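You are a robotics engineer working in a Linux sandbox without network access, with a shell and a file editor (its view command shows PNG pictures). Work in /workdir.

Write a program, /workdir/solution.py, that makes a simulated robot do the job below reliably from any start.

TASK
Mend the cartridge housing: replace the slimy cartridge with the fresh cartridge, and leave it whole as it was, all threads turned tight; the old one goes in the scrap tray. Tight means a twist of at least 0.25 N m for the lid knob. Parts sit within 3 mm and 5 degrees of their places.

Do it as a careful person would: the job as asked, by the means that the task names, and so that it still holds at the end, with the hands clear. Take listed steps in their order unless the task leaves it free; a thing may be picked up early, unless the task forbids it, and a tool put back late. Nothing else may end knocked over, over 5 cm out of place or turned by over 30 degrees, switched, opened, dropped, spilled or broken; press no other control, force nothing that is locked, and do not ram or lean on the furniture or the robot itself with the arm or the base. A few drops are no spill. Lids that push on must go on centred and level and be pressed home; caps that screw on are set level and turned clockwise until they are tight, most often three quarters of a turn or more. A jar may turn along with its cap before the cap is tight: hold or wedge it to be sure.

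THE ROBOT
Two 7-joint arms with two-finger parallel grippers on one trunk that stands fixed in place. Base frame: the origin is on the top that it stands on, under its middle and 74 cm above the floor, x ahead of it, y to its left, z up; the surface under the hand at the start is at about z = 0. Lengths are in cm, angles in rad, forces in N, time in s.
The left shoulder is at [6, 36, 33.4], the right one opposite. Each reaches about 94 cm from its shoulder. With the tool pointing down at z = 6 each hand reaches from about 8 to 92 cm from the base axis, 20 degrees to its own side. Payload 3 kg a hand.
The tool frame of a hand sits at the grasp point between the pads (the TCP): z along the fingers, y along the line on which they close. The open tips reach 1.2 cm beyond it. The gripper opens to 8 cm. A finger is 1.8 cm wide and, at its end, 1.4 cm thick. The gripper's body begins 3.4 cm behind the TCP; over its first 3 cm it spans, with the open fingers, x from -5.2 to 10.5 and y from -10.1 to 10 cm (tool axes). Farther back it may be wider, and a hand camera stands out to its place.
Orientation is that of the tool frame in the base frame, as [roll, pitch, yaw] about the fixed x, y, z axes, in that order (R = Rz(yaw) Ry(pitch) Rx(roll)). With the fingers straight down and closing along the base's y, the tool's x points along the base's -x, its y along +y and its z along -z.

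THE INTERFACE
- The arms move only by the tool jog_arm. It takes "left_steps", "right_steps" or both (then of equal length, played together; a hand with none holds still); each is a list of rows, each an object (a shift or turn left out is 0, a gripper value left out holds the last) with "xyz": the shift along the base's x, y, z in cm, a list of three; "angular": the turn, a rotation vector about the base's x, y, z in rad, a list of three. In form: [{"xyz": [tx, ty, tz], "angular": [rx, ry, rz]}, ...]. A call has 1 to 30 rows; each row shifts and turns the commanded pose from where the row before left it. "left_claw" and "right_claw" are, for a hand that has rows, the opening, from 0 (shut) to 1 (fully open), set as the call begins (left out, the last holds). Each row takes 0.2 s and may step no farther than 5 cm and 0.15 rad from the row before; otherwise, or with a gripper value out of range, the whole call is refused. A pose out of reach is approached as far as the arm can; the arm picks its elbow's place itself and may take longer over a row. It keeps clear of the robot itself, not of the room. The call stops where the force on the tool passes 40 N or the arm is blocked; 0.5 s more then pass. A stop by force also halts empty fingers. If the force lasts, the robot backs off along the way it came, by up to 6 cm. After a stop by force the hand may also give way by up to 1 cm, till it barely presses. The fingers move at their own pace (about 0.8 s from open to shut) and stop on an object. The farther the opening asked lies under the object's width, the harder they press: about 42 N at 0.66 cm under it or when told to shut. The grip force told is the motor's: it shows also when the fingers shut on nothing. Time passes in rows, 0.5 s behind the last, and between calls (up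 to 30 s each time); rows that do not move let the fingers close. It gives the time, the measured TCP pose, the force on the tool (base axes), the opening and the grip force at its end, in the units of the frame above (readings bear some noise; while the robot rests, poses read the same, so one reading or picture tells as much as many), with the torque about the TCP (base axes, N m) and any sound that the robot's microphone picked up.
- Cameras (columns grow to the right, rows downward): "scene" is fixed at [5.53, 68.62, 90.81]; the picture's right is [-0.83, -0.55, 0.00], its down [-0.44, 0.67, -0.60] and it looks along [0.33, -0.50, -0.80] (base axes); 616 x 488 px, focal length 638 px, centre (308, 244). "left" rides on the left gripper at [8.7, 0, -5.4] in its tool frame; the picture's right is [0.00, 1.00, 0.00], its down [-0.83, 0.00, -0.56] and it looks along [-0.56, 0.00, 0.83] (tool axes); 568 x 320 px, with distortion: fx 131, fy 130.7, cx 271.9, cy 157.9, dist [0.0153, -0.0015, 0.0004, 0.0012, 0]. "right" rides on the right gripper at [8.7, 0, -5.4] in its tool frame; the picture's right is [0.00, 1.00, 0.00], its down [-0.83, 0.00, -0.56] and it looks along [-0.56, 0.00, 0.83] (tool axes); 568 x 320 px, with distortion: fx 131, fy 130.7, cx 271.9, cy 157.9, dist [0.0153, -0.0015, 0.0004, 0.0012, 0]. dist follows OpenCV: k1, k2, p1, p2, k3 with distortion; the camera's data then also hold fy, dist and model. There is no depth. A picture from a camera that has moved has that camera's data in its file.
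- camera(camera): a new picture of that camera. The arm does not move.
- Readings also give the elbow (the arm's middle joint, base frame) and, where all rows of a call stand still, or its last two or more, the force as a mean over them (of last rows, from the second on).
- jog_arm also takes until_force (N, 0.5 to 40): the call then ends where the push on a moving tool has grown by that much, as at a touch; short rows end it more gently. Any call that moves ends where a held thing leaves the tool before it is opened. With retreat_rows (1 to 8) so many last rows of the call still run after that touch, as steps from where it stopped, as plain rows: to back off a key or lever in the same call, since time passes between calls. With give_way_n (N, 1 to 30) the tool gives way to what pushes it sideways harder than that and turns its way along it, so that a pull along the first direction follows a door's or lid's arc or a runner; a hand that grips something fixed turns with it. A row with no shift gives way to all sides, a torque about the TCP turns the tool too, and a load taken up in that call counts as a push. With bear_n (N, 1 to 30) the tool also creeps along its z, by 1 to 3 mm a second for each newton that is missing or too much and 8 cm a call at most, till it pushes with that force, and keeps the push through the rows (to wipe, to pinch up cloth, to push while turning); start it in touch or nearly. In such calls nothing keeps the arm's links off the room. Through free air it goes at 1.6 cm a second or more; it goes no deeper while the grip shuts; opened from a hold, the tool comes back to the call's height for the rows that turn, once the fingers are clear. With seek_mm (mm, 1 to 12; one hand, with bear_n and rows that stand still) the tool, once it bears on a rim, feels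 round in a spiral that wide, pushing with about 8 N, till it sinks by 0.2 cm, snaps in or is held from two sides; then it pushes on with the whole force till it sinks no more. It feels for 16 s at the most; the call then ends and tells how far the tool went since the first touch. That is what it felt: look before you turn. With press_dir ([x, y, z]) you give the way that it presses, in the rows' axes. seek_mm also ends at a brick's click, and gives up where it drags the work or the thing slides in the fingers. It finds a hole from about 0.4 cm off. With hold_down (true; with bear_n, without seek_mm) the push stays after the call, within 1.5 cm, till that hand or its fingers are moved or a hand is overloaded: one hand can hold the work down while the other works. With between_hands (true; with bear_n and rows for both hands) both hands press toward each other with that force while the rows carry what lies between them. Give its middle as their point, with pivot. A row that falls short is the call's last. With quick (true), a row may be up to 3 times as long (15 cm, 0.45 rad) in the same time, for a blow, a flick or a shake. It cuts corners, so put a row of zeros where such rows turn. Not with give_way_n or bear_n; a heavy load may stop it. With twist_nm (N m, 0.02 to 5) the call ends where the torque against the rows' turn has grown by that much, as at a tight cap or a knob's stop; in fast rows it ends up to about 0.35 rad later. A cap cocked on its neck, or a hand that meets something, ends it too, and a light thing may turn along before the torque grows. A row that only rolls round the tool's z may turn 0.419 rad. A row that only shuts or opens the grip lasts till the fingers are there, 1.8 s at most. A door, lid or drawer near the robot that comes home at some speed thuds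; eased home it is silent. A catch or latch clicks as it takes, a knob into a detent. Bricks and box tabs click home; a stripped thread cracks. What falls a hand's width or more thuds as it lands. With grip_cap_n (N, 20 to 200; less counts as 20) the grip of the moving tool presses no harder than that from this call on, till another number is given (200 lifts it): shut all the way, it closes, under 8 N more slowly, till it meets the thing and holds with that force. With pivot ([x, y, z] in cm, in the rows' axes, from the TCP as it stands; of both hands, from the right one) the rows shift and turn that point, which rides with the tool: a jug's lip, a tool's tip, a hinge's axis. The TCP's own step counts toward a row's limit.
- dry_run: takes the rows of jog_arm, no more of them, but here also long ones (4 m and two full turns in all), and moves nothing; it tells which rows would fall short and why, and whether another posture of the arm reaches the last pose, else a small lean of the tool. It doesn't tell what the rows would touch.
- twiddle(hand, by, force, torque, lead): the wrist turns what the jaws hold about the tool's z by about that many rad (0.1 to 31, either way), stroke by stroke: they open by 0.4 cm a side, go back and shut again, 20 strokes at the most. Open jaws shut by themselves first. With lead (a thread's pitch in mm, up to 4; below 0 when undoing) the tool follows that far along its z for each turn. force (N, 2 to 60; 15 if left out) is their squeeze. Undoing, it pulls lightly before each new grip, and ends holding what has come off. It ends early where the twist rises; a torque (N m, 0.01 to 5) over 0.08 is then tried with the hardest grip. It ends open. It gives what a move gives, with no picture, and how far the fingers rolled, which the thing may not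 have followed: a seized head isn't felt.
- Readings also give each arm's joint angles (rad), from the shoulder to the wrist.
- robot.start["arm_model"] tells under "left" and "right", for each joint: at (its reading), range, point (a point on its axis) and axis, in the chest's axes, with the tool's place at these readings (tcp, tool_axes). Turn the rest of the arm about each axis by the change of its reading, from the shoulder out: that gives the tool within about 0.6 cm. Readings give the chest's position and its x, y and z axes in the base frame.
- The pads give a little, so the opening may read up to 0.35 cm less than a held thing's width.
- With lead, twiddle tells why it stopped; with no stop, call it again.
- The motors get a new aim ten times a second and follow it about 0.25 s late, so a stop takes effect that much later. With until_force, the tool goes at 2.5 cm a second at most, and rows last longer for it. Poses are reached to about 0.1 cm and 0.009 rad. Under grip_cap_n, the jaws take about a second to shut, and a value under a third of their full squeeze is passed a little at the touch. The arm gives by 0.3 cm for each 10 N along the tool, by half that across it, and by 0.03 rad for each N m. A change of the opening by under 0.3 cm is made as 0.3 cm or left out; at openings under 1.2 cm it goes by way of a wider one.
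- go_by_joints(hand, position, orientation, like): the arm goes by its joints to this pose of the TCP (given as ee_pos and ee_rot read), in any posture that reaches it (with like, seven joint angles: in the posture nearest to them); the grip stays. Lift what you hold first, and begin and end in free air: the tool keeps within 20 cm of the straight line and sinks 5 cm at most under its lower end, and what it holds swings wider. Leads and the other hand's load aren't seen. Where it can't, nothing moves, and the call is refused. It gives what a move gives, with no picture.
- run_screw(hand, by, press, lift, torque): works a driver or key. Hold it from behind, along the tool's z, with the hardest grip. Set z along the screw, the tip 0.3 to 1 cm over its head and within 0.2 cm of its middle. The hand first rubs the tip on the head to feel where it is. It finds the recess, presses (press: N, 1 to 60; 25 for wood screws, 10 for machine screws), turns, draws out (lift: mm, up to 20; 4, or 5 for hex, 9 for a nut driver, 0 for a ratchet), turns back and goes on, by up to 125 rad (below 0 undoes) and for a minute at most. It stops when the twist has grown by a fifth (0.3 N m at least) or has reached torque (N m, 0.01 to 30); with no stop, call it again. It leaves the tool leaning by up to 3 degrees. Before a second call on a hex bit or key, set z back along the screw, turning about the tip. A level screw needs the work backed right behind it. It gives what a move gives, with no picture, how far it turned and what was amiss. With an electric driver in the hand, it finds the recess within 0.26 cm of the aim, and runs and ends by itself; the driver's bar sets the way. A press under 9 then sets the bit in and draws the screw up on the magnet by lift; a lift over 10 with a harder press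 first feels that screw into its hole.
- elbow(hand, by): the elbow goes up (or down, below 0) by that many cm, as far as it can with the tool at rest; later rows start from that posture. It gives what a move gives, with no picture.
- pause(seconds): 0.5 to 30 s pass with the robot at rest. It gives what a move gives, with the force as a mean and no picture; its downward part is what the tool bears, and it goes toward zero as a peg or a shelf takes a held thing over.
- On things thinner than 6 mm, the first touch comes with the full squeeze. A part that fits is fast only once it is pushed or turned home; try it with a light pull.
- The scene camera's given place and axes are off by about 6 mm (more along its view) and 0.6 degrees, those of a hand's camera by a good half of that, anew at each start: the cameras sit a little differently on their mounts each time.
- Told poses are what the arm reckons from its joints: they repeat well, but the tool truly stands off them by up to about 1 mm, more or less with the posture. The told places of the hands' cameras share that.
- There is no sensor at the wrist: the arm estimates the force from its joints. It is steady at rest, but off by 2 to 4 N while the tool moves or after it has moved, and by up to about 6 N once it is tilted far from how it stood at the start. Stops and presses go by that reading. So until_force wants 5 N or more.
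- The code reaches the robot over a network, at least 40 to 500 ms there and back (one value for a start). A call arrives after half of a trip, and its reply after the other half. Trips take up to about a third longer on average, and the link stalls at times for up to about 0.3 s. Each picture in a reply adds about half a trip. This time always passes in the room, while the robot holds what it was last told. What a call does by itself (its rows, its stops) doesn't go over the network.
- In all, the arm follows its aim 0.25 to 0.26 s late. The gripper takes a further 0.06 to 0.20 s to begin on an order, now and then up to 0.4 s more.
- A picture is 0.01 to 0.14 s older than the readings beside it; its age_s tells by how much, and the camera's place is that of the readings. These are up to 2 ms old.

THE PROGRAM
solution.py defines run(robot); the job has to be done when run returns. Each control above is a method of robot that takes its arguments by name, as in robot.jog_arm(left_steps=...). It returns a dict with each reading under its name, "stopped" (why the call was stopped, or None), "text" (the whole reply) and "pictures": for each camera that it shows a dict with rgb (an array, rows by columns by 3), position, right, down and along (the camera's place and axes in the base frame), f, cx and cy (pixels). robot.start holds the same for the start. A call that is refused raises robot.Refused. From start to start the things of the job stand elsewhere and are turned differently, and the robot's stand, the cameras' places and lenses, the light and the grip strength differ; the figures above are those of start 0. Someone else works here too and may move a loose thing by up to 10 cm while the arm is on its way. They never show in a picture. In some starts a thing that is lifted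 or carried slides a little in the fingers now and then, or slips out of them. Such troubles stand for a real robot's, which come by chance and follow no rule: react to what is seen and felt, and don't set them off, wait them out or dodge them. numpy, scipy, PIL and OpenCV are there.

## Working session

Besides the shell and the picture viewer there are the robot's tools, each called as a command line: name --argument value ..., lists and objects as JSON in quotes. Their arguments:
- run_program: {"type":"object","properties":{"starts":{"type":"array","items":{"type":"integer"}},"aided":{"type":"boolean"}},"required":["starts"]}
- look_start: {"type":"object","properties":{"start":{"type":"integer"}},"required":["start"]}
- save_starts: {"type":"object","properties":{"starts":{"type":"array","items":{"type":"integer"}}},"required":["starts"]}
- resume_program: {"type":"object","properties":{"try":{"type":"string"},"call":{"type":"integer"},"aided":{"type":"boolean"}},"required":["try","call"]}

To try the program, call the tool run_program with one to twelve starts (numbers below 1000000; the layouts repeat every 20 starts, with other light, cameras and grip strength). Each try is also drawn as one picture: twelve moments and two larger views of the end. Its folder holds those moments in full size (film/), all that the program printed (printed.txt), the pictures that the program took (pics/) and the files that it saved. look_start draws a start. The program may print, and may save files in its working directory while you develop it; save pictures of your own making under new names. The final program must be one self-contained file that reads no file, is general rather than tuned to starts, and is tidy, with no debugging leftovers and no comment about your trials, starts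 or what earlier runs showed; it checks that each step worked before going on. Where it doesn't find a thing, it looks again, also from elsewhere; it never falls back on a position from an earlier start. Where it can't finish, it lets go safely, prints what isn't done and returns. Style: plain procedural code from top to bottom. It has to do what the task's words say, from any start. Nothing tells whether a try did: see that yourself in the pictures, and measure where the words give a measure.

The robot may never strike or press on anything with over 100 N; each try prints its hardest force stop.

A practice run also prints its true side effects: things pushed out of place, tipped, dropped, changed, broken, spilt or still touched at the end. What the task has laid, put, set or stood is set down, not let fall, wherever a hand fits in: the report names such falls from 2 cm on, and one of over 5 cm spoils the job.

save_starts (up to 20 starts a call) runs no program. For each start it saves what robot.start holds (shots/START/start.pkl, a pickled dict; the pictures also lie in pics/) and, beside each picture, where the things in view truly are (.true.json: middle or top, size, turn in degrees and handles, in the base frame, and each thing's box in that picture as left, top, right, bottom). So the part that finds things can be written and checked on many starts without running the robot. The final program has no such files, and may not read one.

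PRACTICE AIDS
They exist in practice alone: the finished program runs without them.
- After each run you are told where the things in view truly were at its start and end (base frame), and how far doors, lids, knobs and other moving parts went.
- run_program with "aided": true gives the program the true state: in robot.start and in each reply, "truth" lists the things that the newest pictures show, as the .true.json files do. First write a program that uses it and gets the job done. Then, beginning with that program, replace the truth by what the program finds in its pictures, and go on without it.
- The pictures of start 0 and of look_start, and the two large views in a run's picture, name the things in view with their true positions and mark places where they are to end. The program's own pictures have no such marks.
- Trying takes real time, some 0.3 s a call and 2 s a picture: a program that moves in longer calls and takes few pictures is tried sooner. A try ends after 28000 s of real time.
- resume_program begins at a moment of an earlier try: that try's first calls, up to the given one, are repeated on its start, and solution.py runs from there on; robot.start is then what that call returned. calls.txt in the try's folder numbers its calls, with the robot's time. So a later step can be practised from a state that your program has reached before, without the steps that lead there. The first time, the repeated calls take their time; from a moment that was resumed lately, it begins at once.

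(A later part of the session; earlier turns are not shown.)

```bash
cd /workdir && sed -n 330,760p dev/main.py
```

```text
def outline(picture, kind, foot):
    """Fit a part's round edge, seen from above: its foot and a lobe's heading, or None."""
    radius, height = PARTS[kind]['edge']
    middle = foot + [0, 0, height]
    radii = radius + np.arange(-0.7, 0.71, 0.04)
    terms = np.stack([1 + 0 * TURN, np.cos(TURN), np.sin(TURN), np.cos(6 * TURN), np.sin(6 * TURN)], 1)
    image = picture['rgb'] @ np.array(CONTRAST[kind], np.float32)
    for _ in range(5):
        values = cv2.GaussianBlur(sample(picture, image, circles(middle, radii)), (0, 0), 0.7, sigmaY=1.5)
        fall = np.maximum(values[:-1] - values[1:], 0)
        steep = (fall / (fall.max(0) + 1e-9)) ** 4 + 1e-9
        edge = (radii[1:] - 0.02) @ steep / steep.sum(0)
        trust = np.ones(len(TURN))
        for _ in range(6):
            fit = np.linalg.lstsq(terms * trust[:, None], edge * trust, rcond=None)[0]
            miss = edge - terms @ fit
            trust = 1 / np.hypot(1, miss / 0.05)
        middle = middle + [fit[1], fit[2], 0]
    if np.mean(np.abs(miss) < 0.12) < 0.66:
        return None
    middle = picture['position'] + (middle - picture['position']) * radius / fit[0]
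    return middle - [0, 0, height], np.arctan2(fit[4], fit[3]) / 6


def resting(kind, place, toward, tilt):
    """The foot and the axis of a part that leans towards a heading, its middle over a place on a surface."""
    up = heading(toward) * np.sin(tilt) + [0, 0, np.cos(tilt)]
    foot = place - up * PARTS[kind]['height'] / 2
    foot[2] = place[2] + max(radius * abs(np.sin(tilt)) - height * up[2] for radius, height in PARTS[kind]['shape'])
    return foot, up


def silhouette(picture, kind, foot, up):
    upright = np.array([circles([0, 0, height], radius)[::3] for radius, height in PARTS[kind]['shape']])
    turn = Rotation.from_euler('ZY', [np.arctan2(up[1], up[0]), np.arccos(up[2])]).as_matrix()
    rings = (np.stack(project(picture, foot + upright @ turn.T), -1) * 16).astype(np.int32)
    mask = np.zeros(picture['open'].shape, np.uint8)
    for pair in zip(rings, rings[1:]):
        cv2.fillConvexPoly(mask, cv2.convexHull(np.vstack(pair)), 1, shift=4)
    return mask


def lie_of(pictures, kind, place):
    """Match a part's silhouette to some pictures: its foot, its axis and the share that matches."""
    masks = [(coloured(picture, kind) | (coloured(picture, 'dark') & (kind != 'knob'))).astype(np.uint8)
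             for picture in pictures]
    seen = [picture['open'].astype(np.uint8) for picture in pictures]

    def counts(guess, tilt):
        foot, up = resting(kind, place + [guess[0], guess[1], guess[3]], guess[2], tilt)
        drawn = [silhouette(picture, kind, foot, up) for picture in pictures]
        return [sum(cv2.countNonZero(a & b) for a, b in zip(drawn, layers)) for layers in (masks, seen)]

    def mismatch(guess, tilt):
        hits, area = counts(guess, tilt)
        return (area - 2 * hits) / size + 0.05 * abs(guess[3])

    def improved(guess, tilt, effort):
        simplex = guess + np.vstack([np.zeros(4), np.diag([0.6, 0.6, 0.3, 0.2])])
        found = minimize(mismatch, guess, (tilt,), 'Nelder-Mead', options={'initial_simplex': simplex, 'maxfev': effort})
        return found.fun, found.x, tilt

    size = max(counts(np.zeros(4), 0.0)[1], 1)
    fits = [improved(np.array([0.0, 0.0, toward, 0.0]), tilt, 40) for tilt in np.radians(PARTS[kind]['rests'])
            for toward in (TURN[::9] if np.sin(tilt) > 0.1 else [0.0])]
    fits = [improved(guess, tilt, 150) for _, guess, tilt in sorted(fits, key=lambda fit: fit[0])[:4]]
    _, guess, tilt = min(fits, key=lambda fit: fit[0])
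    hits, area = counts(guess, tilt)
    return (*resting(kind, place + [guess[0], guess[1], guess[3]], guess[2], tilt), hits / max(area, 1))


def tray_outline(picture, foot):
    """The foot of the square tray near a place, or None."""
    yellow = (sample(picture, coloured(picture, 'tray'), plane(3.0)) > 0.5) & (apart(GRID, foot) < 12.5)
    if not yellow.any():
        return None
    middle, sides, _ = cv2.minAreaRect(GRID[yellow].astype(np.float32))
    return (at(middle, 0.0), 0.0) if 12.5 < min(sides) and max(sides) < 17.5 else None


# Finding things

def view_from(robot, hand, xy, heights, lean=LEAN, liked_yaw=None):
    """A picture with the camera above a point, from the lowest height that leaves room."""
    targets = [(at(xy, z) - attitude(yaw, lean).apply(CAMERA_IN_TOOL), yaw, lean)
               for z in heights for yaw in yaws(hand, xy)]
    go(robot, hand, targets, liked_yaw)
    return snap(robot, hand)


def look_at(robot, hand, kind, liked_yaw=None):
    low = 36.0 if kind == 'tray' or apart(where[kind], where['tank']) < 8 else PARTS[kind]['height'] + 17.0
    return view_from(robot, hand, where[kind], (low, low + 10.0), liked_yaw=liked_yaw)


def overview(robot, again=False):
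    """Two pictures of the whole table; when looking again, from other places."""
    places = ((32.0, -34.0), (30.0, 4.0)) if again else ((42.0, -24.0), (40.0, 8.0))
    return [view_from(robot, 'right', xy, (54.0,), 0.35, 0.0) for xy in places]


def survey(robot):
    """Find the housing by its knob, the fresh cartridge and the tray, and map the other clutter."""
    pictures = []
    for again in (False, True):
        pictures += overview(robot, again)
        seen = {kind: sighting(pictures, kind, z)
                for kind, z in (('knob', PARTS['knob']['seat']), ('fresh cartridge', 0.0), ('tray', 0.0))}
        if min(score for score, _ in seen.values()) > 0.55:
            break
    for kind, (score, foot) in seen.items():
        if score < 0.2:
            raise Stuck('the %s is not to be seen' % kind)
        where[kind] = foot
    mounted.extend(['old cartridge', 'lid', 'knob'])
    note_housing(where['knob'])
    busy = np.min([clutter_in(picture) for picture in pictures], axis=0)
    # What is neither table nor a known thing counts as a heap with steep sides.
    busy = cv2.dilate(busy, disc(2.0))
    room['clutter'] = np.minimum(4.5 * CELL * cv2.distanceTransform(busy, cv2.DIST_L2, 5), 27.0)


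def clutter_in(picture):
    """The cells where a picture shows neither bare table nor a known thing; small gaps are closed."""
    odd = sample(picture, picture['open'] & ~coloured(picture, 'table'), plane(0.0)) > 0.5
    eye = picture['position']
    for kind, radius, top in (('tank', 13.0, 6.0), ('tank', 8.0, 21.0), ('fresh cartridge', 6.0, 12.5),
                              ('tray', 11.0, 3.0)):
        for scale in eye[2] / (eye[2] - np.linspace(0.0, top, 6)):
            odd &= apart(GRID, eye + (where[kind] - eye) * scale) > radius * scale
    odd = cv2.morphologyEx(cv2.medianBlur(odd.astype(np.uint8), 7), cv2.MORPH_CLOSE, disc(7.0))
    return odd | (sample(picture, picture['open'], plane(0.0)) < 0.5)


def note_housing(xy):
    where['tank'] = at(xy, 0.0)
    for kind in mounted:
        where[kind] = at(xy, PARTS[kind]['seat'])


def best_guess(pictures, kind, reach):
    """The score and the place of the best match within reach of where a thing was."""
    near = apart(GRID, where[kind]) < reach
    if kind in mounted or kind == 'tank':
        return sighting(pictures, kind, PARTS[kind]['seat'], near)
    from_tank = apart(GRID, where['tank'])
    guesses = [sighting(pictures, kind, 0.0, near & (from_tank > 8.0) & (room['clutter'] < 9.0))]
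    if kind != 'tray':
        guesses.append(sighting(pictures, kind, PARTS[kind]['seat'], near & (from_tank < 3.0)))
    return max(guesses, key=lambda guess: guess[0])


def measure(picture, kind, foot):
    return tray_outline(picture, foot) if kind == 'tray' else outline(picture, kind, foot)


def top_part():
    return mounted[-1] if mounted and mounted[-1] in ('knob', 'lid') else 'tank'


def calibrate(robot, hand):
    """Measure the error of a hand's camera: seen from three sides, the housing must stay put."""
    kind = top_part()
    for _ in range(3):
        terms, seen = [], []
        for turn in (-1.1, 0.0, 1.1):
            picture = look_at(robot, hand, kind, bearing(hand, where['tank']) + turn)
            score, foot = best_guess([picture], kind, 13.0)
            fit = measure(picture, kind, foot) if score > 0.3 else None
            if fit:
                note_housing(fit[0])
                tool = Rotation.from_euler('xyz', readings[hand + '_ee_rot']).as_matrix()
                terms.append(np.hstack([np.eye(3, 2), -tool]))
                seen.append(fit[0] - [0, 0, PARTS[kind]['seat']])
        if len(seen) == 3:
            fit, miss = np.linalg.lstsq(np.vstack(terms), np.hstack(seen), rcond=None)[:2]
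            if len(miss) and miss[0] < 0.2 ** 2:
                camera_shift[hand] = fit[2:]
                note_housing(fit[:2])
                return
    raise Stuck('the housing cannot be measured')


def hand_for(place):
    return 'left' if place[1] > where['tank'][1] + 9.0 else 'right'


def find(robot, kind, hand=None):
    """Measure a thing from straight above, looking elsewhere if it has gone. True if it stands upright."""
    searches = 0
    for _ in range(8):
        eye = hand or hand_for(where[kind])
        if eye not in camera_shift:
            calibrate(robot, eye)
        picture = look_at(robot, eye, kind)
        score, foot = best_guess([picture], kind, 25.0)
        if score < 0.3:
            if searches == 2:
                break
            score, foot = best_guess(overview(robot, searches > 0), kind, 200.0)
            searches += 1
            if score > 0.15:
                where[kind] = foot
            continue
        fit = measure(picture, kind, foot)
        if fit:
            foot, lobe[kind] = fit
            floors = (0.0, PARTS[kind]['seat']) if apart(foot, where['tray']) > 6 or kind == 'tray' else (TRAY_FLOOR,)
            foot[2] = next((z for z in floors if abs(foot[2] - z) < 0.45), foot[2])
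        where[kind] = foot
        if apart(foot, picture['position']) < 1.5:
            if fit and (kind in mounted or kind == 'tank'):
                note_housing(foot)
                where[kind] = foot
            return bool(fit)
    raise Stuck('the %s is not to be found' % kind)


def free_spot(kind):
    """A bare place near the housing for the right hand to set a part aside."""
    busy = room['clutter'] > 0
    for name, foot in where.items():
        if name != kind:
            busy = busy | (apart(GRID, foot) < PARTS[name]['radius'] + (3.0 if name == 'tank' else 0.0))
    if kind != 'fresh cartridge':
        busy = busy | (off_line(GRID, where['fresh cartridge'], where['tank']) < 3.0)
    free = CELL * cv2.distanceTransform((~busy).astype(np.uint8), cv2.DIST_L2, 5)
    handy = (GRID[..., 0] > 30) & (GRID[..., 0] < FAR_LIMIT - 14) & (GRID[..., 1] < where['tank'][1] - 5)
    cost = apart(GRID, where['tank']) + 4 * np.maximum(PARTS[kind]['radius'] / 2 + 10 - free, 0) + 1000 * ~handy
    best = np.unravel_index(np.argmin(cost), cost.shape)
    if free[best] < PARTS[kind]['radius'] + 1:
        raise Stuck('there is no room to set the %s aside' % kind)
    return at(GRID[best], 0.0)


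# Handling things

def grip_pose(kind, foot, yaw, aside=0.1):
    """The hand's pose on a part. A leaning hand keeps a little aside, for the tank's rod."""
    part = PARTS[kind]
    return foot + [0, 0, part['grip']] + heading(yaw) * (aside if part['lean'] else 0.0), yaw, part['lean']


def carry_way(kind, start, target):
    """The way of a held part up, across and to above the target."""
    part = PARTS[kind]
    z = max(tallest(start[0], target[0], part['radius'] + 2.0, kind) + part['grip'] + 1.8,
            tallest(start[0], target[0], 13.0, kind) + 2.0, start[0][2] + 2.0)
    return [raised(start, z), raised(target, z)]


def plan_carry(robot, hand, kind, goal, start, lead_in=()):
    targets = [grip_pose(kind, goal, yaw) for yaw in yaws(hand, goal, start[1])]
    return best_way(robot, hand, targets, lambda target: [*lead_in, *carry_way(kind, start, target), target],
                    kind, start[1])


def on_housing(foot):
    return apart(foot, where['tank']) < 3.0


def pick(robot, hand, kind):
    """Grip a part that has just been measured; the knob is undone from its rod. True if it is held."""
    park(robot, other(hand))
    foot, start = where[kind], pose(hand)
    choice = yaws(hand, foot, lobe[kind] + np.pi / 6, np.pi / 3) if kind == 'knob' else yaws(hand, foot)
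    way = best_way(robot, hand, [grip_pose(kind, foot, yaw, 0.5) for yaw in choice],
                   lambda target: way_over(start, target) + [target, raised(target, target[0][2] + 22.0)],
                   kind, bearing(hand, where['tank']) if kind in ('knob', 'lid') else start[1])
    if way is None:
        park(robot, hand)
        return False
    opening = 6.4 if PARTS[kind]['lean'] else 7.0
    if move(robot, hand, way[:2], **{hand + '_claw': opening / 8.0}):
        feel_down(robot, hand, way[2])
        if np.linalg.norm(pose(hand)[0] - way[2][0]) < 0.5:
            move(robot, hand, [grip_pose(kind, foot, way[2][1])])
            if kind == 'knob' and on_housing(foot):
                undo_knob(robot, hand)
            else:
                jaws(robot, hand, 0.0)
            if holds(hand):
                return True
    let_go(robot, hand)
    return False


def undo_knob(robot, hand):
    for _ in range(4):
        readings.update(robot.twiddle(hand=hand, by=-14, force=20, lead=-1.25))
        if 'come off' in (readings['stopped'] or ''):
            jaws(robot, hand, 0.0)
            return
    jaws(robot, hand, 7.0)


def tighten_knob(robot, hand):
    """Run the knob down its rod. True once a further twist no longer moves it."""
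    for _ in range(4):
        readings.update(robot.twiddle(hand=hand, by=14, force=20, lead=1.25, torque=0.5))
        if readings['stopped']:
            readings.update(robot.twiddle(hand=hand, by=0.6, force=20, lead=1.25, torque=0.45))
            if 'torque asked for' in (readings['stopped'] or '') and readings['fingers rolled'] < 0.25:
                return True
    return False


def let_go(robot, hand):
    if readings[hand + '_finger_gap'] < 6.0:
        jaws(robot, hand, 6.4)
    place, yaw, lean = pose(hand)
    move(robot, hand, [(place + heading(yaw) * 0.7 * lean + [0, 0, 5.0], yaw, lean)], 2.0)


def lower(robot, hand, target):
    """Lower a held part till it rests. Tells how far above the target that is."""
    place, yaw, lean = target
    if feel_down(robot, hand, (place + [0, 0, 2.0], yaw, lean)) and holds(hand):
        feel_down(robot, hand, (place - [0, 0, 0.6], yaw, lean), 0.25)
    return pose(hand)[0][2] - place[2]


def set_down(robot, hand, kind, goal):
    """Carry a held part to a goal and lower it. True if it rests there at the right height."""
    way = plan_carry(robot, hand, kind, goal, pose(hand))
    if way is None or not move(robot, hand, way[:-1], 3.0) or not holds(hand):
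        return False
    high = lower(robot, hand, way[-1])
    if 0.45 < high < 2.5 and holds(hand) and on_housing(goal):
        readings.update(robot.jog_arm(**{hand + '_steps': [STILL] * 3}, bear_n=10, seek_mm=4, press_dir=[0, 0, -1]))
        high = pose(hand)[0][2] - way[-1][0][2]
    return holds(hand) and high < (0.45 if on_housing(goal) else 0.9)


def shift(robot, hand, kind, goal):
    """Take a measured part to a goal. True if it was left there, the knob turned tight."""
    if not pick(robot, hand, kind):
        return False
    if kind in mounted:
        mounted.remove(kind)
    screw = kind == 'knob' and on_housing(goal)
    done = set_down(robot, hand, kind, goal + [0, 0, 0.5 * screw])
    if done and screw:
        place, yaw, lean = pose(hand)
        move(robot, hand, [(at(goal, place[2]), yaw, lean)])
        done = tighten_knob(robot, hand)
    elif not done and holds(hand):
        if not set_down(robot, hand, kind, free_spot(kind)) and holds(hand):
            raise Stuck('the %s cannot be set down' % kind)
    where[kind] = goal.copy() if done else at(pose(hand)[0], 0.0)
    let_go(robot, hand)
    return done


def find_upright(robot, kind, hand=None):
    if not find(robot, kind, hand):
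        raise Stuck('the %s has fallen over' % kind)


def set_aside(robot, kind):
    for _ in range(5):
        find_upright(robot, kind)
        if where[kind][2] < 0.2 and apart(where[kind], where['tank']) > 14.0 and hand_for(where[kind]) == 'right':
            return
        shift(robot, hand_for(where[kind]), kind, free_spot(kind))
    raise Stuck('the %s cannot be taken off' % kind)


def scrap(robot, kind):
    for _ in range(5):
        find_upright(robot, 'tray')
        find_upright(robot, kind, 'left' if where[kind][1] > -20 else 'right')
        if apart(where[kind], where['tray']) < 3.2 and where[kind][2] < 1.0:
            return
        shift(robot, 'left' if where[kind][1] > -20 else 'right', kind, where['tray'] + [0, 0, TRAY_FLOOR])
    raise Stuck('the %s cannot be put into the tray' % kind)


def fit(robot, kind):
    for _ in range(5):
        hand = hand_for(where[kind])
        find_upright(robot, top_part(), hand)
        goal = at(where['tank'], PARTS[kind]['seat'])
        find_upright(robot, kind)
        done = shift(robot, hand_for(where[kind]), kind, goal)
        find_upright(robot, kind, hand if done else None)
        if (done or kind != 'knob') and apart(where[kind], goal) < 0.25 and where[kind][2] == goal[2]:
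            mounted.append(kind)
            return
        if kind != 'fresh cartridge' and on_housing(where[kind]):
            set_aside(robot, kind)
    raise Stuck('the %s does not go into its place' % kind)


def run(robot):
    readings.update(robot.start)
    steps = [('take the knob off', set_aside, 'knob'), ('take the lid off', set_aside, 'lid'),
             ('scrap the old cartridge', scrap, 'old cartridge'), ('put the fresh cartridge in', fit, 'fresh cartridge'),
             ('put the lid on', fit, 'lid'), ('turn the knob tight', fit, 'knob')]
    try:
        survey(robot)
        while steps:
            _, action, kind = steps[0]
            action(robot, kind)
            steps.pop(0)
        print('Done: the fresh cartridge is in, the knob is tight and the old cartridge is in the tray.')
    except (Stuck, robot.Refused) as trouble:
        print('Stopped: %s. Not done: %s.' % (trouble, ', '.join(words for words, _, _ in steps)))
    for hand in ('left', 'right'):
        try:
            if holds(hand):
                place, yaw, lean = pose(hand)
                feel_down(robot, hand, (at(place, 1.0), yaw, lean))
                let_go(robot, hand)
            park(robot, hand)
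        except (Stuck, robot.Refused) as trouble:
            print('The %s hand is not parked: %s.' % (hand, trouble))
```

```bash
cd /workdir && cat dev/wrap.py; cat dev/f.sh; cat dev/off.py; cat dev/pm.py; ls runs dev
```

```text
# ---- dev wrapper
import pickle, traceback, time as _time
LOG=open('log.txt','w'); PICS=[]; DEPTH=[0]
NAME={'knob':'lid knob','fresh cartridge':'fresh cartridge','old cartridge':'slimy cartridge','lid':'housing lid','tank':'housing tank','tray':'scrap tray'}
def _f(x):
    if isinstance(x,np.ndarray): return str(np.round(x,2).tolist()) if x.size<8 else 'arr'
    if isinstance(x,(float,np.floating)): return '%.2f'%x
    if isinstance(x,dict): return 'pic' if 'rgb' in x else '{..}'
    if isinstance(x,(list,tuple)): return '('+','.join(_f(y) for y in x[:6])+')' if len(x)<9 else '[%d]'%len(x)
    if callable(x) or hasattr(x,'jog_arm'): return ''
    return str(x)
def log(*a): LOG.write('%6.1f '%readings.get('time',0)+' '*DEPTH[0]+' '.join(str(x) for x in a)+'\n'); LOG.flush()
def tr(kind):
    for x in readings.get('truth') or []:
        if x['name']==NAME.get(kind): return x
def _trace(name,pre=False):
    fn=globals().get(name)
    if fn is None: return
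    def w(*a,**k):
        if pre: log('>',name,*[_f(x) for x in a])
        DEPTH[0]+=1
        try: r=fn(*a,**k)
        finally: DEPTH[0]-=1
        extra=''
        if name in('find',):
            t=tr(a[1]); extra='where %s'%_f(where[a[1]])
            if t: extra+=' err %s tilt %s'%(_f(where[a[1]]-np.array(t['centre'][:2]+t['foot_top_z'][:1])),t['tilt'])
        if name=='calibrate': extra=_f(camera_shift[a[1]])
        if name in('feel_down','move','jaws','pick','set_down','lower','undo_knob','tighten_knob'):
            h=a[1]; extra='at %s gap %s F %s %s %s'%(_f(pose(h)),readings[h+'_finger_gap'],readings[h+'_contact_force'],(readings['stopped'] or '')[:110],readings.get('heard') or '')
        if name=='move' and r: return r
        log(name,*([] if pre else [_f(x) for x in a if not(name=='best_way' and isinstance(x,list))]),'->',_f(r),extra)
        return r
    globals()[name]=w
for n in ('find','calibrate','pick','set_down','shift','set_aside','scrap','fit','survey','stand_up','study','flip','turn_up'): _trace(n,True)
for n in ('best_guess','measure','best_way','feel_down','move','lower','free_spot','undo_knob','tighten_knob'): _trace(n)
_in_reach=in_reach
def in_reach(robot,hand,way):
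    r=_in_reach(robot,hand,way)
    if not r: log('unreachable',_f(way[-1]))
    return r
_snap=snap
def snap(robot,hand):
    cam=robot.camera
    class R:
        def camera(s,camera):
            s.r=cam(camera=camera); return s.r
    q=R(); p=_snap(q,hand); readings['truth']=q.r.get('truth')
    raw=dict(q.r['pictures'][hand]); raw['position']=p['position']
    PICS.append({'tag':'t%.0f'%readings['time'],'hand':hand,'pic':raw,'truth':q.r.get('truth'),'pos':readings[hand+'_ee_pos'],'rot':readings[hand+'_ee_rot']})
    log('snap',len(PICS)-1,hand,_f(p['position']),_f(pose(hand)[1]))
    return p
_set_down=set_down
def set_down(robot,hand,kind,goal):
    r=_set_down(robot,hand,kind,goal)
    if not r: print('t%.0f set_down %s failed, holds %s, at %s'%(readings['time'],kind,holds(hand),_f(pose(hand)[0])))
    return r
_run=run
def run(robot):
    try: _run(robot)
    except Exception: print(traceback.format_exc()[-900:])
    finally:
        pickle.dump(PICS,open('pics.pkl','wb')); pickle.dump({'where':where,'room':room,'shift':camera_shift,'mounted':mounted},open('state.pkl','wb'))
f () 
{ 
    grep -v -E "best_way|best_guess|unreachable|snap" runs/$1/log.txt | awk -v a=$2 -v b=$3 '$1>=a && $1<=b' | sed 's/stopped in row [0-9]* (\(right\|left\) hand)://; s/the force on the tool changed.*/TOUCH/; s/; the comm.*//' | cut -c1-200
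}
# offline helpers: replay stored pictures through main.py's snap
import sys,pickle,glob,re,numpy as np,cv2
sys.path.insert(0,'/workdir/dev'); import main as M
from vis0 import tile,T
np.set_printoptions(suppress=True,linewidth=200,precision=2)
def pic(p):
    class R:
        def camera(s,camera): return {'pictures':{camera:p['pic']}}
    M.readings[p['hand']+'_ee_rot']=p['rot']; k=dict(M.camera_shift); M.camera_shift.clear()
    r=M.snap(R(),p['hand']); M.camera_shift.update(k); return r
def pics(run): return pickle.load(open(run+'/pics.pkl','rb'))
import sys,pickle,cv2,numpy as np
# pm.py out cols scale tags(comma or all) runs...
out,cols,sc,tags=sys.argv[1],int(sys.argv[2]),float(sys.argv[3]),sys.argv[4]
runs=sys.argv[5:]; crop=None
if runs[0].startswith('crop='): crop=[int(x) for x in runs[0][5:].split(',')]; runs=runs[1:]
ims=[]
for r in runs:
    for i,p in enumerate(pickle.load(open(r+'/pics.pkl','rb'))):
        if tags=='all' or p['tag'] in tags.split(',') or str(i) in tags.split(','):
            im=p['pic']['rgb'][...,::-1].copy()
            if crop: im=im[crop[1]:crop[3],crop[0]:crop[2]]
            im=cv2.resize(im,None,fx=sc,fy=sc,interpolation=cv2.INTER_CUBIC if sc>1 else cv2.INTER_AREA)
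            cv2.putText(im,'%s %d %s'%(r.rstrip('/').split('start')[-1],i,p['tag']),(4,14),0,0.5,(0,255,255),1); ims.append(im)
H,W=ims[0].shape[:2]; rows=-(-len(ims)//cols)
M=np.zeros((rows*H,cols*W,3),np.uint8)
for k,i in enumerate(ims): M[k//cols*H:k//cols*H+H,k%cols*W:k%cols*W+W]=cv2.resize(i,(W,H))
cv2.imwrite(out,M)
dev:
a1.py
a2.py
e1.py
e10.py
e11.py
e12.py
e2.py
e3.py
e4.py
e5.py
e6.py
e7.py
e8.py
e9.py
f.sh
lib.py
main.py
mont.py
motion.py
off.py
pm.py
pr.sh
vis0.py
wrap.py

runs:
002_start0
003_start0
004_start0
005_start0
006_start0
007_start0
008_start0
009_start0
010_start0
011_start0
012_start0
013_start0
013_start1
013_start2
013_start20
013_start3
013_start7
014_start0
014_start5
015_start0
015_start5
015_start8
016_start12
016_start4
017_start0
017_start1
017_start10
017_start14
017_start2
017_start3
017_start5
017_start6
017_start7
017_start9
018_start11
018_start13
018_start15
018_start16
018_start17
018_start18
018_start19
018_start21
018_start24
018_start25
018_start26
018_start8
019_start0
019_start10
019_start3
019_start7
020_start0
020_start1
020_start10
020_start11
020_start13
020_start15
020_start16
020_start17
020_start2
020_start3
020_start7
020_start8
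021_start3
022_start3
```

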